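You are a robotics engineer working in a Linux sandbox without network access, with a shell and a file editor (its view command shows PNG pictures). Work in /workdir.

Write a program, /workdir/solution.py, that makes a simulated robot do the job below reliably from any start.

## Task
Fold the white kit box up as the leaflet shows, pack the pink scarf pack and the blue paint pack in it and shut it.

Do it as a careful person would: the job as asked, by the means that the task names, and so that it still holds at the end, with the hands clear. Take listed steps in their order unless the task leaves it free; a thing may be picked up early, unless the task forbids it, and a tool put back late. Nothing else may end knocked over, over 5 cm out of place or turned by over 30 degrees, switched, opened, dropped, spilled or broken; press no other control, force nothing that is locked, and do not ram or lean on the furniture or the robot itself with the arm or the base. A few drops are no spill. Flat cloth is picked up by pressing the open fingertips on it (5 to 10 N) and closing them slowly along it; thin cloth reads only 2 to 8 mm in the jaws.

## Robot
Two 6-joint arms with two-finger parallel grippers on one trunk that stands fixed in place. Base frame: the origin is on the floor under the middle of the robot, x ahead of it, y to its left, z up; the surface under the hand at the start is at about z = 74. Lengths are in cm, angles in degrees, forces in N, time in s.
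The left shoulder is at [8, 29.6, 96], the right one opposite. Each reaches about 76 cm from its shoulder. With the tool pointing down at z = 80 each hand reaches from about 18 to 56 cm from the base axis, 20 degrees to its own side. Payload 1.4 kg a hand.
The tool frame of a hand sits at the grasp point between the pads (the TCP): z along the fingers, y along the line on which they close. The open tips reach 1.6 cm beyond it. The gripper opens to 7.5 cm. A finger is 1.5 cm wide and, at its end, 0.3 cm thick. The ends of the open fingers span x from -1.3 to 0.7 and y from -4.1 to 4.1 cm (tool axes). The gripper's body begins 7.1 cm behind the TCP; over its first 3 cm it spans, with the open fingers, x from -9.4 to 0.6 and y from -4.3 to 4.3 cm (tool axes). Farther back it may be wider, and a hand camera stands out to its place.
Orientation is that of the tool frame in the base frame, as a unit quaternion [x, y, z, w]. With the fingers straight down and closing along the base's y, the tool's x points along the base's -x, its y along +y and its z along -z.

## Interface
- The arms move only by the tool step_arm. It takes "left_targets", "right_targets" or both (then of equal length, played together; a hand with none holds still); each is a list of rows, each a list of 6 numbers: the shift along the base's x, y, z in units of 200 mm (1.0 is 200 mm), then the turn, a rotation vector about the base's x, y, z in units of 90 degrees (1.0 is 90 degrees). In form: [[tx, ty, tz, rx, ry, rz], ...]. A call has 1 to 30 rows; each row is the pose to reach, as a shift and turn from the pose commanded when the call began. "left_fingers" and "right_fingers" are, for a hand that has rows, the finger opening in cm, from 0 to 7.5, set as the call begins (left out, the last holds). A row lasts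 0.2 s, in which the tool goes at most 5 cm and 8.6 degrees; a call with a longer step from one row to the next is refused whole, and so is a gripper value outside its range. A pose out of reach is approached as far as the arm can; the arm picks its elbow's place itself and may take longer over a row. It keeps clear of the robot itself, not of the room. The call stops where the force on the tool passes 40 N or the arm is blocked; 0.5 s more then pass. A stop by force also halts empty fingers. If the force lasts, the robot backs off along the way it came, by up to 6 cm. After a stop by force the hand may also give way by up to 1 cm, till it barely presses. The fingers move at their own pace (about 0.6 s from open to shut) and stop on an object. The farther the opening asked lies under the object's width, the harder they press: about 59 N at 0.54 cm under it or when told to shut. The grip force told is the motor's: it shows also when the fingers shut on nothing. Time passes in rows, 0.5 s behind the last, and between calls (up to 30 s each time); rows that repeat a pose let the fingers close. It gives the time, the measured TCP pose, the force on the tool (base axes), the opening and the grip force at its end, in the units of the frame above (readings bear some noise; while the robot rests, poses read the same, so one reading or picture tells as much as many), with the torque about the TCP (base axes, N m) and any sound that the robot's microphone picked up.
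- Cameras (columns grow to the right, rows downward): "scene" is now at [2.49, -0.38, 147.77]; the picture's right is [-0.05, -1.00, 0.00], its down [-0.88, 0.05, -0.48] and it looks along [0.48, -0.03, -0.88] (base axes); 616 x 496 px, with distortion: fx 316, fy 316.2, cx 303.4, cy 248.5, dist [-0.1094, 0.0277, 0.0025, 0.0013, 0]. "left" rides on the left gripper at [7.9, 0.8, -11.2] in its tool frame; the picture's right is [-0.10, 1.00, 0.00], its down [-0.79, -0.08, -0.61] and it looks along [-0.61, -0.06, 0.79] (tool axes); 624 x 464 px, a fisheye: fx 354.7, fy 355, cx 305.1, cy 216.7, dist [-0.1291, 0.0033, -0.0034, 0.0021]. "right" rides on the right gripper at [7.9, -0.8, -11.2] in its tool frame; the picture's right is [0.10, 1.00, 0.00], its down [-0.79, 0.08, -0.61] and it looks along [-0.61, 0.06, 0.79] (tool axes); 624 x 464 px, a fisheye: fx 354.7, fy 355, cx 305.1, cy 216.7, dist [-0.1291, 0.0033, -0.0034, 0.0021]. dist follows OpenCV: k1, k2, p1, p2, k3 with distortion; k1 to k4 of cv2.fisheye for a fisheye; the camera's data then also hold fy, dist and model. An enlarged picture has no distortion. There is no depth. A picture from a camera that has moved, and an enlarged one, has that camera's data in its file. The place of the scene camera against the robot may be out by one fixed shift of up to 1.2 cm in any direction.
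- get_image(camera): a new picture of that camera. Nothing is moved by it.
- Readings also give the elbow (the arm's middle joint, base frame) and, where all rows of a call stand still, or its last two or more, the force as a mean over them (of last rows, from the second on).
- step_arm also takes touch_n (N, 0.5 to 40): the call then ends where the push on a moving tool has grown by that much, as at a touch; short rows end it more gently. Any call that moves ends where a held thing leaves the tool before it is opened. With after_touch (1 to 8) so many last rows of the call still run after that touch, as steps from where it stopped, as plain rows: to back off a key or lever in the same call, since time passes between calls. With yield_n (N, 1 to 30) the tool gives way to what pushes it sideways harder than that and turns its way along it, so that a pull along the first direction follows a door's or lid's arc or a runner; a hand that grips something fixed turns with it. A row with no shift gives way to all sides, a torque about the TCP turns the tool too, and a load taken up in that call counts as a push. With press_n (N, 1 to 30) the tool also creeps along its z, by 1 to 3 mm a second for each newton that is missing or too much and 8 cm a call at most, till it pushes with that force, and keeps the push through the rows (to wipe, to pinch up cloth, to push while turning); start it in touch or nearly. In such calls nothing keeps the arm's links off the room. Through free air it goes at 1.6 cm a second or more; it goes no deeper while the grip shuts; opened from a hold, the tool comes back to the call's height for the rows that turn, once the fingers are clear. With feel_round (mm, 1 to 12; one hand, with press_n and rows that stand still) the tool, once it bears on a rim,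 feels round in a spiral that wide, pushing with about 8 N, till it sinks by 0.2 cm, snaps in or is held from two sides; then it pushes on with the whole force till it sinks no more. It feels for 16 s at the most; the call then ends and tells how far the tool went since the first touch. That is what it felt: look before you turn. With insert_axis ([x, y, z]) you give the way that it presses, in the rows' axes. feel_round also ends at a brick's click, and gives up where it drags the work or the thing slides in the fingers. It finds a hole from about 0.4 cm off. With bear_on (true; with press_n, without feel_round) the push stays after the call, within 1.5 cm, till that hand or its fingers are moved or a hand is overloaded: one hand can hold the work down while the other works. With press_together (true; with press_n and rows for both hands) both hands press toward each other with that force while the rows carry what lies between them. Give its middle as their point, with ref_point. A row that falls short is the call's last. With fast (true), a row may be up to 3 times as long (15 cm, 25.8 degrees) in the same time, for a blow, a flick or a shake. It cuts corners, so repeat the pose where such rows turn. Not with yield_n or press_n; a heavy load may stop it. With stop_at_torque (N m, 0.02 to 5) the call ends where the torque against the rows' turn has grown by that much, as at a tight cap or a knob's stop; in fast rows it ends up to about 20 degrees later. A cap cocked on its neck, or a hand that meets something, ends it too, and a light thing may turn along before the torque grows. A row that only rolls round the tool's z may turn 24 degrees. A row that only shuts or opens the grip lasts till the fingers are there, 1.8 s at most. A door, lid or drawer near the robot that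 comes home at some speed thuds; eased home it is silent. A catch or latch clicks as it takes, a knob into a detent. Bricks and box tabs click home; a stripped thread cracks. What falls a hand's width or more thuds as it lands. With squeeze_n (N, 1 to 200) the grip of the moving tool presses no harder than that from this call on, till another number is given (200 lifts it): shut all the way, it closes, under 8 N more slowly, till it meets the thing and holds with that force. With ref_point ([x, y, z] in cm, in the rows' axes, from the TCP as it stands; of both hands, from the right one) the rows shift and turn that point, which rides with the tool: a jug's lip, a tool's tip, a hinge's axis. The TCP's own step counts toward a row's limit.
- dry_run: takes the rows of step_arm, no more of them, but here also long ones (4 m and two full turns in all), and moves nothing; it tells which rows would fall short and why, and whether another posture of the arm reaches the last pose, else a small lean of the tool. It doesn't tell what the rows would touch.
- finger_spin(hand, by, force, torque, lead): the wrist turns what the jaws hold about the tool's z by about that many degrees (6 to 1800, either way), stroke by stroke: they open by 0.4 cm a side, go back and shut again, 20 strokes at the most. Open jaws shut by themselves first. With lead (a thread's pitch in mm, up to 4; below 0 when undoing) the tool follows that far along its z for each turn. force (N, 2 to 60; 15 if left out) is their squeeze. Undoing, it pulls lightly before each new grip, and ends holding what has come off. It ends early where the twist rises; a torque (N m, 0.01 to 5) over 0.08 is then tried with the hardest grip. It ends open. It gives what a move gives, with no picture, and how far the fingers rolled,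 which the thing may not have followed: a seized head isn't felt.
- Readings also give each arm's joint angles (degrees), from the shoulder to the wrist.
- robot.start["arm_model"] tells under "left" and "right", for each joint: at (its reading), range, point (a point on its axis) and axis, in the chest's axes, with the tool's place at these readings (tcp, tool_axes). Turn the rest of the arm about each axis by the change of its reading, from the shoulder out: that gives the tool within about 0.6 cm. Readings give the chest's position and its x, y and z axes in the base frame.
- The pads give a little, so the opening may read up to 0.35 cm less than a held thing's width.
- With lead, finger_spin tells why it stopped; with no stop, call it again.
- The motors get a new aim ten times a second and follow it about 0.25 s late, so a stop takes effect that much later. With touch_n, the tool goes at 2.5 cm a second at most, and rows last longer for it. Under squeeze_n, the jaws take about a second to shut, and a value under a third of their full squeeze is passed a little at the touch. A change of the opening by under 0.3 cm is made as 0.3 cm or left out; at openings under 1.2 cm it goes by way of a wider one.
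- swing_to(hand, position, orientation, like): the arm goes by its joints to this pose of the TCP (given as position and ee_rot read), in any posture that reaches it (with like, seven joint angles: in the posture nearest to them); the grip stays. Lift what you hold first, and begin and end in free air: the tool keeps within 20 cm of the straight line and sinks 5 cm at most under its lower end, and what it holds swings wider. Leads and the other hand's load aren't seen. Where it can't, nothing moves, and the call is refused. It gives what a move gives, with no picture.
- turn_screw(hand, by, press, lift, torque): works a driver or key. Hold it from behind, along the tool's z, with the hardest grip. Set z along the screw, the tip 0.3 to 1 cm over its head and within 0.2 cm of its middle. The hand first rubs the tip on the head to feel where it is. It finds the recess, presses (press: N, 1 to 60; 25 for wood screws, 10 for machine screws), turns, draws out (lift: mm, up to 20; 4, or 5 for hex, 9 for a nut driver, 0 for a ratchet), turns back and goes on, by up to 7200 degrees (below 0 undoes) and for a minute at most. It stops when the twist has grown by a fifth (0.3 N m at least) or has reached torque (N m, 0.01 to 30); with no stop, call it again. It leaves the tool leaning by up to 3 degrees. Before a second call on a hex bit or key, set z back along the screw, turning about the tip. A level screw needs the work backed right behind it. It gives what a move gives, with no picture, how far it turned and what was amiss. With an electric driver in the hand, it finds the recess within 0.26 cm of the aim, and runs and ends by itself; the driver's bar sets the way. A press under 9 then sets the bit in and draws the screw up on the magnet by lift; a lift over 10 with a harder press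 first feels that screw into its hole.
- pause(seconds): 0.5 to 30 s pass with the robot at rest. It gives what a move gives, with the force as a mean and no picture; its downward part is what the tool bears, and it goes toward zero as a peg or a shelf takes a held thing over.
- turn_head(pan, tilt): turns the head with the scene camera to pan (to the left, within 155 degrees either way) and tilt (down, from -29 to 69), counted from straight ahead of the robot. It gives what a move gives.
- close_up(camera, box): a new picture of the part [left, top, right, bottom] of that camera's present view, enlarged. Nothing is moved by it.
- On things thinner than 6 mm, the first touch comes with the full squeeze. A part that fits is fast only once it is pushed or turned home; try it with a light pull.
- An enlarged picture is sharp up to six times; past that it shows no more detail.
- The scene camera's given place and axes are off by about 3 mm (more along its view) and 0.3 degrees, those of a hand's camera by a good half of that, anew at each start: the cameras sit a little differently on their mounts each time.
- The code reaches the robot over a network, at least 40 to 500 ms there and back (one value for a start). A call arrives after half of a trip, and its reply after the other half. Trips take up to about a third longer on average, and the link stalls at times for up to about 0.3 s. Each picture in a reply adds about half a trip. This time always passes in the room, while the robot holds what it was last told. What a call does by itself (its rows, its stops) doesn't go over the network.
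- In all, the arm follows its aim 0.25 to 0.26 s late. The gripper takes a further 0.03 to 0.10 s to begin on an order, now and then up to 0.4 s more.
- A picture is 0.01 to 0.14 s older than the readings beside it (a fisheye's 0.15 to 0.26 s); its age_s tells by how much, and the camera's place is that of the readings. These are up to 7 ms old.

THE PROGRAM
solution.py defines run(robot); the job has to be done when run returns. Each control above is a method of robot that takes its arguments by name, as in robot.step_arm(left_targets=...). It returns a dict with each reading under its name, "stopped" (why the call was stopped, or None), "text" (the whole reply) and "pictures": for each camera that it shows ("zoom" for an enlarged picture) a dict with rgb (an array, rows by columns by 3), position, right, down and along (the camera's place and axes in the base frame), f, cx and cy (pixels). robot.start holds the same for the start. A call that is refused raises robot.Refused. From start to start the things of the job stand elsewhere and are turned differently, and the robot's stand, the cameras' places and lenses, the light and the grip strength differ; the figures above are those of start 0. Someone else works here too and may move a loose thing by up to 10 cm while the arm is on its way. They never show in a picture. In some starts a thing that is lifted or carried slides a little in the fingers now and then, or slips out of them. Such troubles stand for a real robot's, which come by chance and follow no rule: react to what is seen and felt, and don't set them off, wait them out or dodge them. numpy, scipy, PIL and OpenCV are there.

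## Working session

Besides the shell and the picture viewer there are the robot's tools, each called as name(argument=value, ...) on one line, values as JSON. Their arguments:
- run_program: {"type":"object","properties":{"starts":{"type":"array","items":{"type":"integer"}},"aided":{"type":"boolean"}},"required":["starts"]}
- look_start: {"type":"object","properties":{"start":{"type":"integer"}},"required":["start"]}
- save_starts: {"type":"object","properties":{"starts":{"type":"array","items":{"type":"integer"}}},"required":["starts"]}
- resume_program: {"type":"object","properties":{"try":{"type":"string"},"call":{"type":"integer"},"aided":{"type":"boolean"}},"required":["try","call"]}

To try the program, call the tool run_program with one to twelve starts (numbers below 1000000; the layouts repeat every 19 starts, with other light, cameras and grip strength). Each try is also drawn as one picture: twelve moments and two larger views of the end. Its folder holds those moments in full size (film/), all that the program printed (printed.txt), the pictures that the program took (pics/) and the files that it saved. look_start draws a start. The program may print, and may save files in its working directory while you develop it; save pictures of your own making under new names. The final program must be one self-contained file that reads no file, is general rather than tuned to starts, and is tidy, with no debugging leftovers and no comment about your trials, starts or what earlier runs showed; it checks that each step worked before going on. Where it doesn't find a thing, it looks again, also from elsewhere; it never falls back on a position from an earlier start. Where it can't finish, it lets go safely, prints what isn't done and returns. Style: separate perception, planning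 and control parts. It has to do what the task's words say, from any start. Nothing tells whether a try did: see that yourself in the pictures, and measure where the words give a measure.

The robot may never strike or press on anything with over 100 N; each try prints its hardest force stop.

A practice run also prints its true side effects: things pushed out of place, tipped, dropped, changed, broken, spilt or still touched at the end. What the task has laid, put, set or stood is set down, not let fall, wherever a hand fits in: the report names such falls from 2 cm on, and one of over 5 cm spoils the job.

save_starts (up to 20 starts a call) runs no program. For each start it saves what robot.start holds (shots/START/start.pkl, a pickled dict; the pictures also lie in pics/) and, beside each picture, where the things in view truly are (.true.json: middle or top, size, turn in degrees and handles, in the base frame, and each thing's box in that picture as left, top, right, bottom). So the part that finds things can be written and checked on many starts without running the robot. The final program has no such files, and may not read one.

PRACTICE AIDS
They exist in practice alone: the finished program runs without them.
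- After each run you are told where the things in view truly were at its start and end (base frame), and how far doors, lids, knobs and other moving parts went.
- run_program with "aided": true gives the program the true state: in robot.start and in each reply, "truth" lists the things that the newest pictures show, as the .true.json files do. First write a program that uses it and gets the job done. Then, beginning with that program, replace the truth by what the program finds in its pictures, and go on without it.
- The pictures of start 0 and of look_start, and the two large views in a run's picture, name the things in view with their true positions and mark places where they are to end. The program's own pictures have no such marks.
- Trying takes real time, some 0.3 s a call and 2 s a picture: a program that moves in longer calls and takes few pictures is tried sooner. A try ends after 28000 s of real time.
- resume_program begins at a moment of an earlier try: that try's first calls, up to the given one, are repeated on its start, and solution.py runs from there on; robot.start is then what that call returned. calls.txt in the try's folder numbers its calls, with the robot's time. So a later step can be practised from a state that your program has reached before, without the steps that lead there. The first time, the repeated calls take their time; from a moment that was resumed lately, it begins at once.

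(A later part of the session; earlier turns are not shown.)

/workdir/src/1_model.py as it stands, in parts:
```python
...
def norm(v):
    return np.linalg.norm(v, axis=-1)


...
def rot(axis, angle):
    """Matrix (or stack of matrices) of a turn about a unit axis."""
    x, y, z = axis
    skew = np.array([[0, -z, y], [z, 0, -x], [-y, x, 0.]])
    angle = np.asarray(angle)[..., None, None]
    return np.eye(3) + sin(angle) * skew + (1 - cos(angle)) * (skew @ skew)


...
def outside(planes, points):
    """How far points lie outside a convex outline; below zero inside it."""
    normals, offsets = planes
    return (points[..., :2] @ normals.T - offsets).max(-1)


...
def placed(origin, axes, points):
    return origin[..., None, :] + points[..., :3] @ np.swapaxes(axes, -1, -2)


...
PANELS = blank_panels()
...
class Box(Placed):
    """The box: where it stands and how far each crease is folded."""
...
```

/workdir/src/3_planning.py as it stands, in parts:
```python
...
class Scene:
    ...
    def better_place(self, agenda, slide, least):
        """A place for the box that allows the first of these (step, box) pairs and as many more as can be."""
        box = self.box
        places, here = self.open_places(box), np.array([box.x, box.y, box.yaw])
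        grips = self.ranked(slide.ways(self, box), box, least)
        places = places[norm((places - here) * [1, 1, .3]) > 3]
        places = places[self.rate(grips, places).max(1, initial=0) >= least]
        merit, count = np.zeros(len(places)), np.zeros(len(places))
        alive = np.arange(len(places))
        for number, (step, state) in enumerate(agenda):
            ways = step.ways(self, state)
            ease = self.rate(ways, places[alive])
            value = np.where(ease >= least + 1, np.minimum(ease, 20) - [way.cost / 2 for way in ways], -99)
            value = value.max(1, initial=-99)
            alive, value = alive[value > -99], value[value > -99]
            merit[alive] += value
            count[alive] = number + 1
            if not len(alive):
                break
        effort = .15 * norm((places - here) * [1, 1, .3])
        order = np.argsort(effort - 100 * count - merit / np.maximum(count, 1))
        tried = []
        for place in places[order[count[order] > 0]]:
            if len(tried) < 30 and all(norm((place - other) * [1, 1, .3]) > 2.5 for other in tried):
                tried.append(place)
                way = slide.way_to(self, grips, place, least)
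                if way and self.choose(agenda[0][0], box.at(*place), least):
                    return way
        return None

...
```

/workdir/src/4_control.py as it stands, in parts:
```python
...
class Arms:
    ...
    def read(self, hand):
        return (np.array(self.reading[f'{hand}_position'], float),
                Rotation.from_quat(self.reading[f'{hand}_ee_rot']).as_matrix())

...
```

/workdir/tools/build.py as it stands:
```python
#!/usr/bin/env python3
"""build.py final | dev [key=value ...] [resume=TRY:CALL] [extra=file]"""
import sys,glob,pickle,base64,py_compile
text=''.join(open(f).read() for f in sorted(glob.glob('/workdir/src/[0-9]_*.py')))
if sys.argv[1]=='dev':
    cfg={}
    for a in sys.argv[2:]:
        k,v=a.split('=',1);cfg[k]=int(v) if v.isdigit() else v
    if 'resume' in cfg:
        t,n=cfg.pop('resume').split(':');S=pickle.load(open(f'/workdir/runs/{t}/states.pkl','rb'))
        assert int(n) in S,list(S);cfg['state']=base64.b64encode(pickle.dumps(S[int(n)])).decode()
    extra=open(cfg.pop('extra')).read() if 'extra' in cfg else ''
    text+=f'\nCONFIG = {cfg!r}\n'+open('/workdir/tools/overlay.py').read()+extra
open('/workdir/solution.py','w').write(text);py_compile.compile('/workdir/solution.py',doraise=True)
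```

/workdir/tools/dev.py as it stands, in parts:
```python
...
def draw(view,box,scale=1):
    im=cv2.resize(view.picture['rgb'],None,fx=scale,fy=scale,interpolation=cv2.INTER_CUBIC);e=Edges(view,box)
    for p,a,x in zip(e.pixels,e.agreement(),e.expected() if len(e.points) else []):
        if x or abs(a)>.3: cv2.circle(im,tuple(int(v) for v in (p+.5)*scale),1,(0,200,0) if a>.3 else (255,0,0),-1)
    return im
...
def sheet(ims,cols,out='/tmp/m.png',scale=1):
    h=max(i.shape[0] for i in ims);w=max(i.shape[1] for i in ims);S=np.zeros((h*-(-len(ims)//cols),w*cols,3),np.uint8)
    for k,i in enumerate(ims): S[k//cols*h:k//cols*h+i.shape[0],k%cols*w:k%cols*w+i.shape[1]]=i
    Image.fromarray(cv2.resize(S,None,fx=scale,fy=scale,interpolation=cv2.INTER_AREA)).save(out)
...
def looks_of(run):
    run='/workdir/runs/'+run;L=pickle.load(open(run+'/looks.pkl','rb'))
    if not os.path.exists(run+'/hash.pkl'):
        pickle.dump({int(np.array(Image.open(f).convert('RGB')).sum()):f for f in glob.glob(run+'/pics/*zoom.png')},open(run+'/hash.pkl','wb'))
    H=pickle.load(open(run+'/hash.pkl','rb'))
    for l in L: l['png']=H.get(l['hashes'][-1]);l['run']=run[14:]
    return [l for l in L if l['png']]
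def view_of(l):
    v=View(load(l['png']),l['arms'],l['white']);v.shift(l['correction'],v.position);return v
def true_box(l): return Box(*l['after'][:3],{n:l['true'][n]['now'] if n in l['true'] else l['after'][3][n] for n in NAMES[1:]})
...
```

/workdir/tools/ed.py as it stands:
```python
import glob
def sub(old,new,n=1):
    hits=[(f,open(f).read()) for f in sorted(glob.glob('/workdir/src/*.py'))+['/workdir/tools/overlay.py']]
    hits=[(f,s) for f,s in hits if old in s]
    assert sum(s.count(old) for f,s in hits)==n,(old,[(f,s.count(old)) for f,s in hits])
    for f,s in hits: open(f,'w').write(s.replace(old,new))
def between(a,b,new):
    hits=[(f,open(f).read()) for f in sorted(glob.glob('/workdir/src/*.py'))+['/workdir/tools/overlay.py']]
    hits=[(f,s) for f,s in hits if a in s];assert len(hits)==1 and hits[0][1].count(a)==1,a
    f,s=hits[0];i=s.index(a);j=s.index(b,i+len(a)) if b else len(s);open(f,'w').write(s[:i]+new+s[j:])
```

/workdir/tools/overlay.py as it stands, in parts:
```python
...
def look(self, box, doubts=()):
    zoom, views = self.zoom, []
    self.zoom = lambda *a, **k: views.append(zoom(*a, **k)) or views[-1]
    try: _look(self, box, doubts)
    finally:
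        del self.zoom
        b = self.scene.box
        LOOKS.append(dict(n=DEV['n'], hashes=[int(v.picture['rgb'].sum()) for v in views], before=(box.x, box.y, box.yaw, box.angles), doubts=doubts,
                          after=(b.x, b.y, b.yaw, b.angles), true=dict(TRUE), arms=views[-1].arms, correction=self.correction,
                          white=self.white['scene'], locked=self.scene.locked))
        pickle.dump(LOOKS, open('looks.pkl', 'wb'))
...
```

resume_program(try="081_start16", call=540, aided=true)

```text
start 16: the program ran to its end; ended at 1383 s after 237 calls; force stops 0; side effects: none; picture: runs/082_start16/film.png
truly, at the start (base frame, cm): white kit box middle [40.0, -0.3, 74.1], turned 141.0 degrees; pink scarf pack middle [65.1, -1.8, 75.0], turned 87.0 degrees; white kit box inside top [39.9, -0.4, 74.3], turned 141.0 degrees; blue paint pack middle [65.9, 16.3, 74.9], turned -165.0 degrees; white kit box back wall middle [33.3, -8.7, 74.1], turned to -0.0 degrees (shut 90.0, open 0.0); white kit box right front ear middle [38.0, 15.1, 74.1], turned to -0.0 degrees (shut 90.0, open 0.0); white kit box lid middle [26.9, -16.6, 74.1], turned to 0.0 degrees (shut 90.0, open 0.0); white kit box right back ear middle [24.6, -1.6, 74.1], turned to 0.0 degrees (shut 90.0, open 0.0); white kit box right side middle [31.2, 6.7, 74.1], turned to 0.0 degrees (shut 90.0, open 0.0); white kit box left back ear middle [42.0, -15.7, 74.1], turned to 0.0 degrees (shut 90.0, open 0.0); white kit box right lid wing middle [18.7, -10.5, 74.1], turned to 0.0 degrees (shut 90.0, open 0.0); white kit box left lid wing middle [34.6, -23.3, 74.1], turned to 0.0 degrees (shut 90.0, open 0.0); white kit box front wall middle [46.7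, 8.0, 74.1], turned to -0.0 degrees (shut 90.0, open 0.0); white kit box wall top middle [48.5, 10.3, 74.1], turned to -0.0 degrees (shut 90.0, open 0.0); white kit box inner wall middle [50.3, 12.5, 74.1], turned to -0.0 degrees (shut 90.0, open 0.0); white kit box lid flap middle [20.8, -24.2, 74.1], turned to 0.0 degrees (shut 90.0, open 0.0)
truly, at the end (base frame, cm): white kit box middle [42.1, 13.9, 74.1], turned 162.0 degrees; pink scarf pack middle [42.7, 16.9, 75.3], turned -17.0 degrees; white kit box inside top [42.1, 13.8, 74.3], turned 162.0 degrees; blue paint pack middle [41.2, 10.4, 75.2], turned 161.0 degrees; kit box leaflet middle [49.0, -30.0, 87.3], turned -132.0 degrees; white kit box right front ear middle [39.1, 23.2, 76.7], turned to 89.6 degrees (shut 90.0, open 0.0); white kit box wall top middle [44.6, 21.4, 79.2], turned to 91.3 degrees (shut 90.0, open 0.0); white kit box right side middle [33.9, 16.6, 76.7], turned to 89.7 degrees (shut 90.0, open 0.0); white kit box right lid wing middle [34.1, 16.1, 76.9], turned to 88.2 degrees (shut 90.0, open 0.0); white kit box front wall middle [44.7, 21.7, 76.7], turned to 89.4 degrees (shut 90.0, open 0.0); white kit box inner wall middle [44.5, 21.0, 76.7], turned to 87.9 degrees (shut 90.0, open 0.0); white kit box lid flap middle [44.3, 20.6, 76.5], turned to 84.9 degrees (shut 90.0, open 0.0); white kit box lid middle [41.9, 13.3, 78.9], turned to 94.8 degrees (shut 90.0, open 0.0); white kit box left front ear middle [50.0, 19.6, 76.7], turned to 89.6 degrees (shut 90.0, open 0.0); white kit box right back ear middle [34.2, 8.3, 76.7], turned to 89.5 degrees (shut 90.0, open 0.0); white kit box back wall middle [39.6, 6.1, 76.7], turned to 87.7 degrees (shut 90.0, open 0.0)
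truly, parts that move: white kit box back wall turns from 90 (shut) to 0 (open) degrees: -0 at the start, -0.1 to 90.5 on the way, 87.7 at the end; white kit box right front ear turns from 90 (shut) to 0 (open) degrees: -0 at the start, -0 to 90 on the way, 89.6 at the end; white kit box lid turns from 90 (shut) to 0 (open) degrees: 0 at the start, -0.6 to 94.8 on the way, 94.8 at the end; white kit box right back ear turns from 90 (shut) to 0 (open) degrees: 0 at the start, 0 to 89.5 on the way, 89.5 at the end; white kit box right side turns from 90 (shut) to 0 (open) degrees: 0 at the start, 0 to 89.7 on the way, 89.7 at the end; white kit box left back ear turns from 90 (shut) to 0 (open) degrees: 0 at the start, 0 to 90 on the way, 90 at the end; white kit box right lid wing turns from 90 (shut) to 0 (open) degrees: 0 at the start, 0 to 149.2 on the way, 88.2 at the end; white kit box left lid wing turns from 90 (shut) to 0 (open) degrees: 0 at the start, 0 to 152.6 on the way, 90 at the end
 and shut.
```

```bash
cd /workdir; python3 tools/lg.py 082
```

```text
== 082_start16
=> @(39 5 63) FW=89 WT=90 IW=90 RS=89 RFE=90 RBE=88 LS=89 LFE=90 LBE=89
543 press front wall's tabs home L e19 c0 =>
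556 pack pink scarf pack L e19 c-1 grasp=[0, 0, 0] =>
572 lift flap R e11 c3 f-1 p0 => F=20
584 flap up R e18 c3 f-1 p-5 !STOP[591] the held thing left the tool; t => F=70
601 lift L wing R e8 c4 f-1 p-5 !STOP[609] the held thing left the tool; t => @(39 6 59) LW=26
616 L wing up R e15 c0 f-1 p0 => LW=71
630 crease L wing R e18 c2 f-1 p0 => LW=91
650 slide box L e30 c0 to=(46.0 12.0 57.2) grip=(0.0 8.7 2.9) w=3.5 => @(46 12 57)
660 lift R wing R e18 c0 f1 p0 => RW=9/13
672 lift R wing R e18 c0 f1 p0 !STOP[680] the held thing left the tool; t => RW=32
687 R wing up R e23 c0 f1 p0 => RW=70
701 crease R wing R e17 c0 f1 p0 => RW=89
722 slide box L e30 c0 to=(42.0 14.0 70.8) grip=(0.0 8.6 2.9) w=3.5 => @(42 14 71)
732 raise lid R e8 c16 f1 p30 v=-3 | {f1, p0, v0} e28 c0 => BW=15/18
750 shut lid R e24 c0 f1 p0 v=0 | {f1, p0, v4} e19 c2 !STOP[766] the held thing left the tool; t => BW=97/88 L=80/95 F=98/85 LBE=124/90 !! The box is folded, packed and shut.
```

```bash
cd /workdir; ls runs/082_start16/film | head -20; ls runs/082_start16/pics | tail -4; python3 - <<'E'
exec(open('/workdir/tools/dev.py').read())
L=looks_of('082_start16');l=L[-1];v=view_of(l)
sheet([v.picture['rgb'],draw(v,true_box(l)),draw(v,Box(*l['after']))],3,scale=.8)
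E
```

```text
00_897s.png
01_945s.png
02_978s.png
03_995s.png
04_996s.png
05_1019s.png
06_1073s.png
07_1130s.png
08_1191s.png
09_1262s.png
10_1328s.png
11_1383s.png
821_zoom.json
821_zoom.png
848_zoom.json
848_zoom.png
```

View /tmp/m.png

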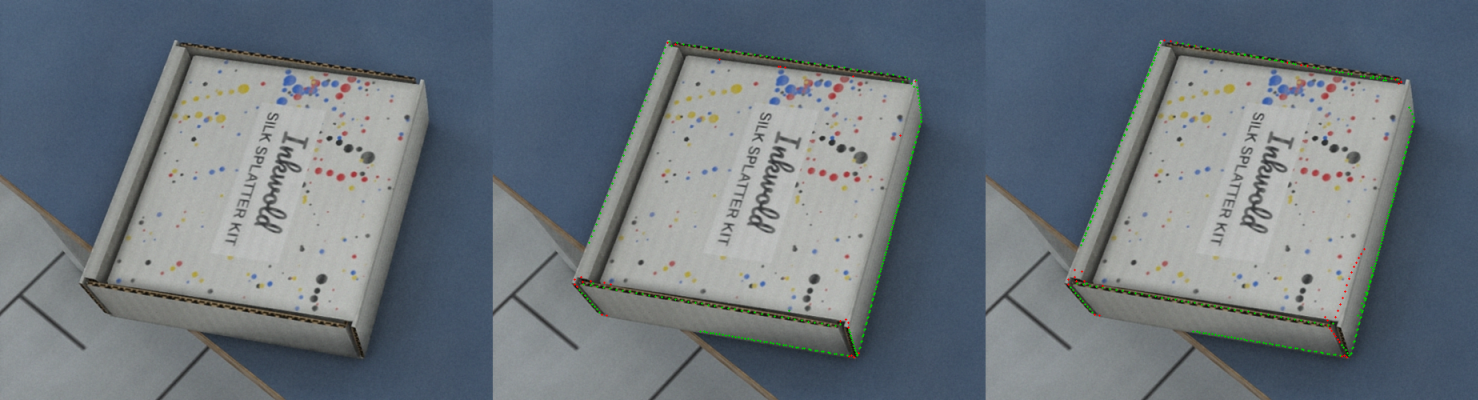

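```bash
cd /workdir; cat > /tmp/e.py <<'E'
exec(open('/workdir/tools/ed.py').read())
sub("""        effort = .15 * norm((places - here) * [1, 1, .3])
""","""        corners = placed(places * [1, 1, 0], rot(Z, places[:, 2]), np.c_[PANELS['base'].outline, np.zeros(4)])
        effort = .15 * norm((places - here) * [1, 1, .3]) + 1.5 * np.maximum(outside(self.table, corners).max(1), 0)
""")
sub("doubts=doubts,","doubts=doubts,")
E
python3 /tmp/e.py; cp -r src /tmp/src_082; python3 tools/build.py dev tail=10
```

```text
(no output)
```

run_program(starts=[0,1,2,3], aided=true)

```text
start 0: the program ran to its end; ended at 1633 s after 839 calls; force stops 0; side effects: none; picture: runs/083_start0/film.png
truly, at the start (base frame, cm): white kit box middle [36.8, -5.8, 74.1], turned 119.0 degrees; pink scarf pack middle [50.2, 21.8, 75.0], turned -4.0 degrees; white kit box inside top [36.6, -5.8, 74.3], turned 119.0 degrees; blue paint pack middle [67.1, 11.8, 74.9], turned 146.0 degrees; white kit box back wall middle [27.4, -10.9, 74.1], turned to -0.0 degrees (shut 90.0, open 0.0); white kit box right back ear middle [22.0, -1.1, 74.1], turned to 0.0 degrees (shut 90.0, open 0.0); white kit box right side middle [31.4, 4.1, 74.1], turned to 0.0 degrees (shut 90.0, open 0.0); white kit box lid middle [18.5, -15.9, 74.1], turned to 0.0 degrees (shut 90.0, open 0.0); white kit box right lid wing middle [13.3, -7.1, 74.1], turned to 0.0 degrees (shut 90.0, open 0.0); white kit box right front ear middle [40.8, 9.2, 74.1], turned to -0.0 degrees (shut 90.0, open 0.0); white kit box left back ear middle [32.9, -20.7, 74.1], turned to 0.0 degrees (shut 90.0, open 0.0); white kit box left side middle [42.2, -15.6, 74.1], turned to 0.0 degrees (shut 90.0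, open 0.0); white kit box left lid wing middle [23.1, -24.9, 74.1], turned to 0.0 degrees (shut 90.0, open 0.0); white kit box front wall middle [46.2, -0.6, 74.1], turned to -0.0 degrees (shut 90.0, open 0.0); white kit box wall top middle [48.7, 0.8, 74.1], turned to -0.0 degrees (shut 90.0, open 0.0); white kit box left front ear middle [51.6, -10.4, 74.1], turned to -0.0 degrees (shut 90.0, open 0.0)
truly, at the end (base frame, cm): white kit box middle [32.3, -2.3, 74.1], turned 157.0 degrees; pink scarf pack middle [50.2, 21.8, 75.0], turned -4.0 degrees; white kit box inside top [32.3, -2.5, 74.3], turned 157.0 degrees; blue paint pack middle [67.1, 11.8, 74.9], turned 146.0 degrees; white kit box lid flap middle [20.2, -30.5, 74.2], turned to 0.0 degrees (shut 90.0, open 0.0); white kit box left lid wing middle [33.3, -25.9, 74.2], turned to 0.2 degrees (shut 90.0, open 0.0); white kit box lid middle [24.1, -21.5, 74.2], turned to -0.1 degrees (shut 90.0, open 0.0); kit box leaflet middle [54.7, -27.9, 87.3], turned -138.0 degrees; white kit box left back ear middle [34.7, -12.0, 76.9], turned to 86.8 degrees (shut 90.0, open 0.0); white kit box right lid wing middle [14.6, -17.8, 74.2], turned to 0.5 degrees (shut 90.0, open 0.0); white kit box back wall middle [28.1, -12.2, 74.2], turned to 0.1 degrees (shut 90.0, open 0.0); white kit box inner wall middle [38.8, 12.8, 74.2], turned to -0.6 degrees (shut 90.0, open 0.0); white kit box right front ear middle [30.1, 7.3, 76.9], turned to 87.6 degrees (shut 90.0, open 0.0); white kit box right back ear middle [23.7, -7.2, 76.9], turned to 87.9 degrees (shut 90.0, open 0.0); white kit box wall top middle [37.7, 10.2, 74.2], turned to -0.5 degrees (shut 90.0, open 0.0); white kit box front wall middle [36.6, 7.5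, 74.2], turned to 0.6 degrees (shut 90.0, open 0.0)
truly, parts that move: white kit box back wall turns from 90 (shut) to 0 (open) degrees: -0 at the start, -6.4 to 2.9 on the way, 0.1 at the end; white kit box right back ear turns from 90 (shut) to 0 (open) degrees: 0 at the start, -25.1 to 149.3 on the way, 87.9 at the end; white kit box right side turns from 90 (shut) to 0 (open) degrees: 0 at the start, 0 to 145.2 on the way, 86.1 at the end; white kit box lid turns from 90 (shut) to 0 (open) degrees: 0 at the start, -0.3 to 4.9 on the way, -0.1 at the end; white kit box right lid wing turns from 90 (shut) to 0 (open) degrees: 0 at the start, 0 to 1.4 on the way, 0.5 at the end; white kit box right front ear turns from 90 (shut) to 0 (open) degrees: -0 at the start, -25.1 to 149.1 on the way, 87.6 at the end; white kit box left back ear turns from 90 (shut) to 0 (open) degrees: 0 at the start, -17.6 to 147.6 on the way, 86.8 at the end; white kit box left side turns from 90 (shut) to 0 (open) degrees: 0 at the start, 0 to 142.5 on the way, 85.1 at the end
ck, lift t

start 1: the program ran to its end; ended at 1334 s after 774 calls; force stops 0; side effects: none; picture: runs/083_start1/film.png
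truly, at the start (base frame, cm): white kit box middle [34.0, -1.7, 74.1], turned 152.0 degrees; pink scarf pack middle [58.5, 13.2, 75.0], turned 55.0 degrees; white kit box inside top [34.0, -1.9, 74.3], turned 152.0 degrees; blue paint pack middle [66.4, -2.8, 74.9], turned -13.0 degrees; white kit box back wall middle [29.0, -11.2, 74.1], turned to -0.0 degrees (shut 90.0, open 0.0); white kit box left back ear middle [38.9, -16.4, 74.1], turned to 0.0 degrees (shut 90.0, open 0.0); white kit box lid middle [24.1, -20.1, 74.1], turned to 0.0 degrees (shut 90.0, open 0.0); white kit box left lid wing middle [32.9, -25.2, 74.1], turned to 0.0 degrees (shut 90.0, open 0.0); white kit box right back ear middle [19.1, -5.8, 74.1], turned to 0.0 degrees (shut 90.0, open 0.0); white kit box left side middle [43.9, -7.0, 74.1], turned to 0.0 degrees (shut 90.0, open 0.0); white kit box right lid wing middle [15.0, -15.6, 74.1], turned to 0.0 degrees (shut 90.0, open 0.0); kit box leaflet middle [51.0, -28.3, 87.3], turned -131.0 degrees; white kit box right side middle [24.2, 3.6, 74.1], turned to 0.0 degrees (shut 90.0, open 0.0); white kit box lid flap middle [19.5, -28.7, 74.1], turned to 0.0 degrees (shut 90.0, open 0.0); white kit box front wall middle [39.1, 7.7, 74.1], turned to -0.0 degrees (shut 90.0, open 0.0); white kit box left front ear middle [49.0, 2.5, 74.1], turned to -0.0 degrees (shut 90.0, open 0.0)
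truly, at the end (base frame, cm): white kit box middle [32.3, -1.5, 74.1], turned 148.0 degrees; pink scarf pack middle [58.5, 13.2, 75.0], turned 55.0 degrees; white kit box inside top [32.2, -1.6, 74.3], turned 148.0 degrees; blue paint pack middle [66.4, -2.8, 74.9], turned -13.0 degrees; white kit box left lid wing middle [29.7, -24.9, 74.2], turned to 0.2 degrees (shut 90.0, open 0.0); white kit box lid flap middle [16.1, -27.5, 74.2], turned to 0.1 degrees (shut 90.0, open 0.0); kit box leaflet middle [51.0, -28.3, 87.3], turned -131.0 degrees; white kit box lid middle [21.3, -19.2, 74.2], turned to -0.1 degrees (shut 90.0, open 0.0); white kit box left back ear middle [33.3, -11.5, 77.0], turned to 85.6 degrees (shut 90.0, open 0.0); white kit box back wall middle [26.6, -10.6, 74.2], turned to 0.1 degrees (shut 90.0, open 0.0); white kit box right lid wing middle [12.4, -14.1, 74.2], turned to 0.4 degrees (shut 90.0, open 0.0); white kit box right front ear middle [31.5, 8.4, 76.8], turned to 87.9 degrees (shut 90.0, open 0.0); white kit box inner wall middle [41.0, 12.5, 74.2], turned to 0.4 degrees (shut 90.0, open 0.0); white kit box right back ear middle [23.1, -5.1, 76.8], turned to 88.1 degrees (shut 90.0, open 0.0); white kit box wall top middle [39.5, 10.1, 74.2], turned to 0.2 degrees (shut 90.0, open 0.0); white kit box left side middle [39.9, -6.2, 76.7], turned to 83.2 degrees (shut 90.0, open 0.0)
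truly, parts that move: white kit box back wall turns from 90 (shut) to 0 (open) degrees: -0 at the start, -3.3 to 1.7 on the way, 0.1 at the end; white kit box left back ear turns from 90 (shut) to 0 (open) degrees: 0 at the start, -26.6 to 145.6 on the way, 85.6 at the end; white kit box lid turns from 90 (shut) to 0 (open) degrees: 0 at the start, -0.3 to 2.6 on the way, -0.1 at the end; white kit box left lid wing turns from 90 (shut) to 0 (open) degrees: 0 at the start, 0 to 0.3 on the way, 0.2 at the end; white kit box right back ear turns from 90 (shut) to 0 (open) degrees: 0 at the start, -27.6 to 149.4 on the way, 88.1 at the end; white kit box left side turns from 90 (shut) to 0 (open) degrees: 0 at the start, 0 to 145.8 on the way, 83.2 at the end; white kit box right lid wing turns from 90 (shut) to 0 (open) degrees: 0 at the start, 0 to 0.9 on the way, 0.4 at the end; white kit box right side turns from 90 (shut) to 0 (open) degrees: 0 at the start, 0 to 146.1 on the way, 87.3 at the end
ck, lift t

start 2: the program ran to its end; ended at 184 s after 110 calls; force stops 0; side effects: none; picture: runs/083_start2/film.png
truly, at the start (base frame, cm): white kit box middle [30.8, -15.2, 74.1], turned 140.0 degrees; pink scarf pack middle [40.7, 10.3, 75.0], turned 8.0 degrees; white kit box inside top [30.7, -15.3, 74.3], turned 140.0 degrees; blue paint pack middle [58.4, 0.1, 74.9], turned 98.0 degrees; kit box leaflet middle [47.5, -31.2, 87.3], turned -130.0 degrees; white kit box left side middle [39.4, -22.3, 74.1], turned to -0.0 degrees (shut 90.0, open 0.0); white kit box left back ear middle [32.5, -30.5, 74.1], turned to 0.0 degrees (shut 90.0, open 0.0); white kit box back wall middle [23.9, -23.4, 74.1], turned to 0.0 degrees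 (shut 90.0, open 0.0); white kit box left front ear middle [46.3, -14.1, 74.2], turned to -0.0 degrees (shut 90.0, open 0.0); white kit box front wall middle [37.6, -6.9, 74.1], turned to -0.0 degrees (shut 90.0, open 0.0); white kit box right side middle [22.2, -8.0, 74.1], turned to -0.0 degrees (shut 90.0, open 0.0); white kit box left lid wing middle [25.0, -38.0, 74.1], turned to 0.0 degrees (shut 90.0, open 0.0); white kit box lid middle [17.4, -31.2, 74.1], turned to 0.0 degrees (shut 90.0, open 0.0); white kit box right back ear middle [15.3, -16.2, 74.1], turned to 0.0 degrees (shut 90.0, open 0.0); white kit box wall top middle [39.5, -4.7, 74.1], turned to -0.0 degrees (shut 90.0, open 0.0); white kit box inner wall middle [41.3, -2.5, 74.1], turned to 0.0 degrees (shut 90.0, open 0.0)
truly, at the end (base frame, cm): white kit box middle [30.8, -15.2, 74.1], turned 140.0 degrees; pink scarf pack middle [40.7, 10.3, 75.0], turned 8.0 degrees; white kit box inside top [30.7, -15.3, 74.3], turned 140.0 degrees; blue paint pack middle [58.4, 0.1, 74.9], turned 98.0 degrees; white kit box left lid wing middle [25.0, -38.0, 74.1], turned to 0.0 degrees (shut 90.0, open 0.0); kit box leaflet middle [47.5, -31.2, 87.3], turned -130.0 degrees; white kit box left back ear middle [32.5, -30.5, 74.1], turned to 0.0 degrees (shut 90.0, open 0.0); white kit box lid middle [17.4, -31.2, 74.1], turned to 0.0 degrees (shut 90.0, open 0.0); white kit box back wall middle [23.9, -23.4, 74.1], turned to 0.0 degrees (shut 90.0, open 0.0); white kit box lid flap middle [11.1, -38.7, 74.1], turned to 0.0 degrees (shut 90.0, open 0.0); white kit box left side middle [39.4, -22.3, 74.1], turned to -0.0 degrees (shut 90.0, open 0.0); white kit box right lid wing middle [9.4, -25.0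, 74.1], turned to 0.0 degrees (shut 90.0, open 0.0); white kit box right back ear middle [15.3, -16.2, 74.1], turned to 0.0 degrees (shut 90.0, open 0.0); white kit box left front ear middle [46.3, -14.1, 74.2], turned to -0.0 degrees (shut 90.0, open 0.0); white kit box right side middle [22.2, -8.0, 74.1], turned to -0.0 degrees (shut 90.0, open 0.0); white kit box front wall middle [37.6, -6.9, 74.1], turned to -0.0 degrees (shut 90.0, open 0.0)
truly, parts that move: white kit box left side turns from 90 (shut) to 0 (open) degrees: -0 at the start, -0 to -0 on the way, -0 at the end; white kit box left back ear turns from 90 (shut) to 0 (open) degrees: 0 at the start, 0 to 0 on the way, 0 at the end; white kit box back wall turns from 90 (shut) to 0 (open) degrees: 0 at the start, 0 to 0 on the way, 0 at the end; white kit box left front ear turns from 90 (shut) to 0 (open) degrees: -0 at the start, -0 to -0 on the way, -0 at the end; white kit box front wall turns from 90 (shut) to 0 (open) degrees: -0 at the start, -0 to -0 on the way, -0 at the end; white kit box right side turns from 90 (shut) to 0 (open) degrees: -0 at the start, -0 to -0 on the way, -0 at the end; white kit box left lid wing turns from 90 (shut) to 0 (open) degrees: 0 at the start, 0 to 0 on the way, 0 at the end; white kit box lid turns from 90 (shut) to 0 (open) degrees: 0 at the start, 0 to 0 on the way, 0 at the end
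ft side, f

start 3: the program ran to its end; ended at 632 s after 337 calls; force stops 0; side effects: none; picture: runs/083_start3/film.png
truly, at the start (base frame, cm): white kit box middle [37.0, -15.9, 74.1], turned 117.0 degrees; pink scarf pack middle [47.4, 8.2, 75.0], turned -151.0 degrees; white kit box inside top [36.9, -16.0, 74.3], turned 117.0 degrees; blue paint pack middle [64.7, 6.3, 74.9], turned -66.0 degrees; white kit box back wall middle [27.5, -20.8, 74.1], turned to -0.0 degrees (shut 90.0, open 0.0); white kit box left back ear middle [32.7, -30.8, 74.1], turned to 0.0 degrees (shut 90.0, open 0.0); white kit box left side middle [42.2, -25.9, 74.1], turned to 0.0 degrees (shut 90.0, open 0.0); white kit box lid middle [18.4, -25.5, 74.1], turned to 0.0 degrees (shut 90.0, open 0.0); white kit box left lid wing middle [22.8, -34.7, 74.1], turned to 0.0 degrees (shut 90.0, open 0.0); white kit box right back ear middle [22.4, -10.9, 74.1], turned to 0.0 degrees (shut 90.0, open 0.0); white kit box right side middle [31.9, -6.0, 74.1], turned to 0.0 degrees (shut 90.0, open 0.0); kit box leaflet middle [46.4, -44.2, 87.3], turned -140.0 degrees; white kit box right lid wing middle [13.5, -16.6, 74.1], turned to 0.0 degrees (shut 90.0, open 0.0); white kit box front wall middle [46.5, -11.0, 74.1], turned to -0.0 degrees (shut 90.0, open 0.0); white kit box left front ear middle [51.7, -20.9, 74.1], turned to -0.0 degrees (shut 90.0, open 0.0); white kit box wall top middle [49.1, -9.7, 74.1], turned to -0.0 degrees (shut 90.0, open 0.0)
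truly, at the end (base frame, cm): white kit box middle [32.3, -14.7, 74.2], turned 144.0 degrees; pink scarf pack middle [47.4, 8.2, 75.0], turned -151.0 degrees; white kit box inside top [32.2, -14.9, 74.3], turned 144.0 degrees; blue paint pack middle [64.7, 6.3, 74.9], turned -66.0 degrees; white kit box left lid wing middle [28.0, -37.9, 74.2], turned to 0.3 degrees (shut 90.0, open 0.0); kit box leaflet middle [46.4, -44.2, 87.3], turned -140.0 degrees; white kit box left back ear middle [32.4, -24.7, 76.9], turned to 87.3 degrees (shut 90.0, open 0.0); white kit box lid middle [20.0, -31.7, 74.1], turned to 0.0 degrees (shut 90.0, open 0.0); white kit box lid flap middle [14.3, -39.5, 74.2], turned to 0.0 degrees (shut 90.0, open 0.0); white kit box back wall middle [26.0, -23.4, 74.2], turned to -0.1 degrees (shut 90.0, open 0.0); white kit box right back ear middle [22.9, -17.6, 76.8], turned to 88.3 degrees (shut 90.0, open 0.0); white kit box left side middle [39.4, -19.9, 76.7], turned to 86.8 degrees (shut 90.0, open 0.0); white kit box right lid wing middle [11.6, -25.9, 74.2], turned to 0.4 degrees (shut 90.0, open 0.0); white kit box right side middle [25.2, -9.6, 76.7], turned to 87.3 degrees (shut 90.0, open 0.0); white kit box left front ear middle [42.8, -10.9, 76.8], turned to 61.0 degrees (shut 90.0, open 0.0); white kit box right front ear middle [32.2, -4.9, 76.8], turned to 88.6 degrees (shut 90.0, open 0.0)
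truly, parts that move: white kit box back wall turns from 90 (shut) to 0 (open) degrees: -0 at the start, -2.2 to 1.7 on the way, -0.1 at the end; white kit box left back ear turns from 90 (shut) to 0 (open) degrees: 0 at the start, -25.2 to 147.4 on the way, 87.3 at the end; white kit box left side turns from 90 (shut) to 0 (open) degrees: 0 at the start, 0 to 145.3 on the way, 86.8 at the end; white kit box lid turns from 90 (shut) to 0 (open) degrees: 0 at the start, -0.2 to 1.7 on the way, 0 at the end; white kit box left lid wing turns from 90 (shut) to 0 (open) degrees: 0 at the start, 0 to 0.3 on the way, 0.3 at the end; white kit box right back ear turns from 90 (shut) to 0 (open) degrees: 0 at the start, -27.4 to 149 on the way, 88.3 at the end; white kit box right side turns from 90 (shut) to 0 (open) degrees: 0 at the start, 0 to 146.1 on the way, 87.3 at the end; white kit box right lid wing turns from 90 (shut) to 0 (open) degrees: 0 at the start, 0 to 0.5 on the way, 0.4 at the end
f pack, pa
```

```bash
cd /workdir; python3 tools/lg.py 08[3-6]
```

```text
== 083_start0
=> @(36 -6 29)
71 lift R side R e17 c0 f1 p0 =>
83 lift R side R e17 c0 f1 p0 => RS=24
95 R side up R e23 c0 f1 p0 => RS=80
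110 crease R side R e13 c0 f1 p0 => RS=86 RFE=-9 RBE=-9
129 lift L side R e15 c0 f-1 p0 => LS=5
141 lift L side R e14 c0 f-1 p0 => LS=8
153 lift L side R e13 c0 f-1 p0 => LS=24/30
165 L side up R e14 c0 f-1 p0 => LS=79
179 crease L side R e14 c0 f-1 p0 !STOP[190] the held thing left the tool; t => @(35 -6 30)
201 crease L side R e14 c0 f-1 p0 => LS=85
220 R front ear in L e27 c0 f1 p0 l0 | hold (-16 -6) e12 c5 => RFE=62
236 crease R front ear L e27 c0 f1 p0 l0 | hold (-16 -6) e12 c5 => RFE=88
252 L front ear in R e9 c12 f1 p0 l40 | hold (-16 -6) e15 c15 !reach[row 4: the arm would meet the robot] !! out of reach =>
262 L front ear in R e9 c18 f1 p0 l40 | hold (-16 -6) e15 c15 !reach[row 3: the arm would meet the robot] !! out of reach =>
272 L back ear in R e10 c4 f-1 p0 l0 | hold (12 0) e30 c2 => LBE=61
288 crease L back ear R e24 c6 f1 p0 l20 | hold (16 0) e30 c2 => LBE=88
305 slide box L e30 c0 to=(40.0 -2.0 53.5) grip=(0.0 8.8 2.9) w=3.5 => @(40 -2 53)
315 L front ear in L e25 c22 f-1 p30 l40 | hold (-21 -6) e27 c2 => LFE=62
333 crease L front ear L e18 c7 f-1 p15 l0 | hold (-21 -6) e27 c2 => LFE=88
349 R back ear in L e17 c12 f1 p0 l40 | hold (-16 -6) e14 c11 => RBE=62
366 crease R back ear L e27 c0 f1 p0 l0 | hold (-21 -6) e18 c4 => RBE=89
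382 slide box L e28 c0 to=(44.0 -2.0 46.3) grip=(0.0 8.8 2.9) w=3.5 => @(44 -2 46)
392 raise front wall L e15 c20 f1 p25 | hold (-4 -2) e30 c7 !! the edge slips off the finger =>
437 slide box R e29 c3 to=(32.0 -2.0 67.1) grip=(0.0 -8.8 2.9) w=3.5 => @(33 -2 66)
447 raise front wall L e20 c12 f1 p15 | hold (-2 -2) e30 c6 !! the edge slips off the finger =>
492 raise front wall L e20 c18 f1 p15 | hold (-2 -2) e30 c6 !! the edge slips off the finger =>
537 slide box R e27 c0 to=(32.0 2.0 61.3) grip=(0.0 -8.8 2.9) w=3.5 => @(32 2 61)
547 raise front wall L e19 c16 f1 p20 | hold (-4 -2) e30 c8 !! the edge slips off the finger =>
592 raise front wall L e16 c18 f1 p15 | hold (-4 -2) e30 c11 !! the edge slips off the finger =>
637 slide box R e30 c2 to=(44.0 -2.0 45.6) grip=(-4.0 -8.8 2.9) w=3.5 => @(44 -2 46)
647 raise front wall L e16 c20 f1 p25 | hold (-4 -2) e30 c7 !! the edge slips off the finger =>
693 raise front wall L e13 c22 f1 p20 | hold (-2 -2) e30 c8 !! the edge slips off the finger !reach[row 3: the arm can't take that pose] =>
739 slide box R e29 c3 to=(32.0 -2.0 66.9) grip=(0.0 -8.8 2.9) w=3.5 => @(32 -2 66)
749 raise front wall L e20 c8 f1 p10 | hold (-2 2) e22 c8 !! the edge slips off the finger =>
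794 raise front wall L e20 c10 f1 p5 | hold (-2 2) e22 c8 !! the edge slips off the finger => !! could not raise the front wall. Not done: raise the front wall, roll
== 083_start1
=> @(34 -2 62)
69 lift L side R e17 c0 f-1 p0 => LS=6
81 lift L side R e17 c0 f-1 p0 => LS=11
93 lift L side R e17 c0 f-1 p0 => LS=29
105 L side up R e23 c0 f-1 p0 => LS=78
119 crease L side R e13 c0 f-1 p0 => LS=87 LFE=-10 LBE=-10
138 slide box R e24 c0 to=(34.0 -8.0 50.4) grip=(0.0 -8.7 2.9) w=3.5 => @(34 -8 51)
148 lift R side R e18 c0 f1 p0 => RS=8/11
161 lift R side R e18 c0 f1 p0 => RS=28
174 R side up R e23 c0 f1 p0 => RS=81
189 crease R side R e13 c0 f1 p0 => RS=87 RFE=-10 RBE=-10
208 R front ear in L e24 c0 f1 p0 l0 | hold (-16 -6) e24 c3 => RFE=61
224 crease R front ear L e27 c0 f1 p0 l0 | hold (-16 -6) e24 c3 => RFE=89
240 L front ear in L e19 c22 f-1 p30 l40 | hold (-16 -6) e24 c3 => LFE=61
257 crease L front ear R e21 c4 f-1 p0 l0 | hold (-1 2) e30 c10 => @(35 -8 52) LFE=88
273 L back ear in R e14 c4 f-1 p0 l0 | hold (12 -6) e30 c2 => LBE=61
289 crease L back ear R e19 c12 f1 p0 l40 | hold (12 6) e30 c2 => LS=84 LBE=86
307 slide box R e30 c0 to=(36.0 4.0 67.9) grip=(0.0 8.8 2.9) w=3.5 => @(36 4 67)
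317 R back ear in L e13 c12 f1 p0 l40 | hold (-26 -6) e13 c2 => RBE=61
333 crease R back ear L e30 c0 f1 p0 l0 | hold (-26 -6) e13 c2 => RBE=89
349 raise front wall L e13 c0 f1 p0 | hold (-2 -2) e30 c8 !! the edge slips off the finger =>
394 raise front wall L e12 c6 f1 p0 | hold (-2 -2) e30 c8 !! the edge slips off the finger =>
439 raise front wall L e12 c12 f1 p15 | hold (-2 -2) e30 c8 !! the edge slips off the finger =>
484 raise front wall L e12 c18 f1 p15 | hold (-2 -2) e30 c8 !! the edge slips off the finger =>
529 slide box R e23 c0 to=(34.0 0.0 62.2) grip=(0.0 8.8 2.9) w=3.5 => @(34 0 63)
539 raise front wall L e20 c0 f1 p0 | hold (-2 -2) e29 c8 !! the edge slips off the finger =>
584 raise front wall L e20 c6 f1 p0 | hold (-2 -2) e29 c8 !! the edge slips off the finger =>
629 raise front wall L e20 c12 f1 p15 | hold (-2 -2) e28 c8 !! the edge slips off the finger =>
674 raise front wall L e20 c18 f1 p15 | hold (-2 -2) e29 c8 !! the edge slips off the finger =>
719 slide box R e27 c0 to=(32.0 -2.0 57.5) grip=(0.0 8.8 2.9) w=3.5 => @(32 -2 58)
729 raise front wall L e20 c0 f1 p0 | hold (-4 -2) e28 c10 !! the edge slips off the finger => !! could not raise the front wall. Not done: raise the front wall, roll
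== 083_start2
!! the left arm could not be calibrated. Not done: lift the right side,
== 083_start3
=> @(37 -15 28)
69 lift R side R e17 c3 f1 p0 => RS=6
82 lift R side R e16 c3 f1 p0 => RS=27
95 R side up R e13 c0 f1 p0 !STOP[102] the held thing left the tool; t => RS=81
112 crease R side R e14 c0 f1 p0 => RS=87 RFE=-10 RBE=-10
131 lift L side R e11 c0 f-1 p0 => LS=9
143 lift L side R e15 c3 f-1 p0 => LS=25/29
155 L side up R e17 c0 f-1 p0 => LS=79
169 crease L side R e14 c0 f-1 p0 => LS=86 LFE=-9 LBE=-9
188 R front ear in L e23 c3 f1 p15 l0 | hold (-16 -6) e17 c5 => RFE=61
204 crease R front ear L e28 c3 f1 p15 l0 | hold (-16 -6) e17 c5 => RFE=89
220 L back ear in R e26 c4 f-1 p0 l0 | hold (12 6) e30 c2 => LBE=61
236 crease L back ear R e14 c6 f1 p0 l20 | hold (12 6) e30 c2 => LBE=87
254 slide box L e25 c0 to=(38.0 -18.0 20.3) grip=(0.0 8.7 2.9) w=3.5 => @(38 -18 20)
264 R back ear in R e21 c4 f-1 p0 l0 | hold (16 6) e30 c7 => RBE=61
280 crease R back ear L e17 c3 f1 p15 l0 | hold (-16 -6) e12 c9 => RBE=88
296 slide box R e30 c0 to=(32.0 -14.0 56.1) grip=(0.0 8.7 2.9) w=3.5 => @(32 -14 55)
306 L front ear in L e21 c22 f-1 p30 l40 | hold (-16 -6) e28 c5 => LFE=61
323 crease L front ear R e30 c4 f-1 p0 l0 | hold (-16 -6) e10 c21 !STOP[328] the arm was blocked; the comman !! stopped in row 14 (left hand): the arm was blocked; the commanded pos !! the hands could not be drawn back. Not done: crease the left front ea
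```

```bash
cd /workdir; python3 tools/lg.py 083_start1 t 349 | head -32; echo; python3 tools/lg.py 078 | tail -4;  python3 tools/lg.py 079 | tail -4; diff <(grep -n "def sweep" -A10 /tmp/src_074/5_steps.py) /dev/null | head -5
```

```text
[349] 370s > raise the front wall left e13 c0 flip=1 pitch=0 at=(13.3 1.8) | hold (-2 -2) e30 c8
 [350] r (-2.2 -2.1 8.2)w0.00 F (-2 1 1) box (0.7 -0.0 0.2) -0 
 [352] r (-1.8 -2.3 0.4)w0.00 F (-1 -0 6) box (0.7 -0.0 0.1) -0 
 [353] r (-2.2 -2.1 0.1)w0.00 F (-1 1 12) box (0.7 -0.0 0.1) -0 
 [354] l (16.7 1.9 4.4)(19.7 1.9 4.2) F (-1 7 1) box (0.7 -0.0 0.1) -0 
 [355] l (16.7 1.8 1.6)(19.7 1.7 1.3) F (-1 0 1) box (0.7 -0.0 0.1) -0 
 [356] l (16.7 1.8 0.5)(19.7 1.8 0.2) F (-1 -0 0) box (0.7 -0.0 0.1) -0 
 [357] l (16.7 1.8 0.1)(19.7 1.8 -0.2) F (0 -2 3) box (0.7 -0.0 0.1) -0 WT=0
 [358] l (15.2 1.9 0.3)(18.3 1.9 -0.1) F (8 1 3) box (0.7 -0.0 0.1) -0 
 [359] l (11.5 2.4 8.1)(14.1 2.5 6.5) F (1 -0 -2) box (0.7 -0.0 0.1) -0 
 [360] l (17.1 1.8 7.3)(19.8 1.8 5.9) F (-2 2 2) box (0.7 -0.0 0.1) -0 
 [361] l (16.6 1.7 1.6)(19.6 1.7 1.3) F (0 1 1) box (0.7 -0.0 0.1) -0 
 [362] l (16.7 1.7 0.5)(19.7 1.7 0.2) F (-0 1 0) box (0.7 -0.0 0.1) -0 
 [363] l (16.6 1.8 0.1)(19.7 1.8 -0.2) F (1 -0 3) box (0.7 -0.0 0.1) -0 
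 [364] l (15.2 1.8 0.3)(18.3 1.8 -0.1) F (7 -1 2) box (0.7 -0.0 0.1) -0 
 [365] l (11.6 2.4 8.1)(14.2 2.4 6.5) F (-0 -1 -1) box (0.7 -0.0 0.1) -0 
 [366] l (17.0 1.8 7.2)(19.7 1.8 5.8) F (-1 5 0) box (0.7 -0.0 0.1) -0 
 [367] l (16.8 1.6 1.5)(19.8 1.6 1.2) F (2 -6 -1) box (0.7 -0.0 0.1) -0 
 [368] l (16.7 1.7 0.5)(19.7 1.7 0.2) F (-0 2 0) box (0.7 -0.0 0.1) -0 
 [369] l (16.7 1.7 0.1)(19.7 1.7 -0.2) F (1 -2 3) box (0.7 -0.0 0.1) -0 
 [370] l (15.2 1.8 0.2)(18.3 1.8 -0.1) F (7 -2 2) box (0.7 -0.0 0.1) -0 
 [371] l (11.6 2.5 8.2)(14.1 2.6 6.6) F (1 -1 -1) box (0.7 -0.0 0.1) -0 
 [372] l (17.0 1.8 7.2)(19.7 1.8 5.8) F (-4 7 1) box (0.7 -0.0 0.1) -0 
 [373] l (16.8 1.7 1.5)(19.8 1.7 1.2) F (0 1 2) box (0.7 -0.0 0.1) -0 
 [374] l (16.7 1.8 0.5)(19.7 1.8 0.3) F (0 -0 0) box (0.7 -0.0 0.1) -0 
 [375] l (16.7 1.8 0.1)(19.7 1.8 -0.2) F (-0 -1 4) box (0.7 -0.0 0.1) -0 
 [376] l (15.2 1.9 0.2)(18.2 1.9 -0.1) F (6 -0 3) box (0.7 -0.0 0.1) -0 
 [377] l (11.6 2.5 8.2)(14.2 2.6 6.6) F (2 -1 -1) box (0.7 -0.0 0.1) 1 
 [378] l (17.0 1.9 7.1)(19.7 1.9 5.7) F (-3 4 1) box (0.7 -0.0 0.1) 1 
 [379] l (16.7 1.7 1.5)(19.7 1.7 1.2) F (0 0 1) box (0.7 -0.0 0.1) 1 
 [380] l (16.7 1.7 0.5)(19.7 1.7 0.3) F (-0 -1 1) box (0.7 -0.0 0.1) 1 
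 [381] l (16.7 1.8 0.1)(19.7 1.8 -0.2) F (-0 5 4) box (0.7 -0.0 0.1) 1 

=> @(40 6 61) RS=87 RFE=88 RBE=88 LS=88 LFE=88 LBE=89
336 raise front wall L e14 c0 f1 p0 | hold (-4 -2) e30 c12 !! borne 0.7059353276384506 !! the left fingers read 0.00 cm =>
360 raise front wall L e14 c6 f1 p0 | hold (-4 -2) e30 c12 !! borne 0.6803199063261892 => FW=50/46 WT=12/40 IW=29/2
388 roll front wall over L e12 c0 f1 p0 | hold (-4 -2) e30 c12 !! the left fingers read 1.64 cm => FW=90 WT=25/70 IW=11/108 !! dev stop. Not done: roll the front wall over, press the front wall's
424 raise front wall L e19 c18 f1 p15 | hold (-2 -2) e30 c8 => FW=36 WT=48
456 roll front wall over L e15 c0 f1 p0 | hold (-4 -2) e30 c13 => FW=51 WT=62/56 IW=55/58
479 roll front wall over L e26 c0 f1 p0 | hold (-4 -2) e30 c12 !! the left fingers read 4.60 cm => FW=45/51 WT=58/23 IW=42/69
513 roll front wall over L e26 c6 f1 p0 | hold (-4 -2) e30 c12 !! the left fingers read 0.21 cm => FW=51 WT=49/20 IW=6/33 RS=82 !! dev stop. Not done: roll the front wall over, press the front wall's
```

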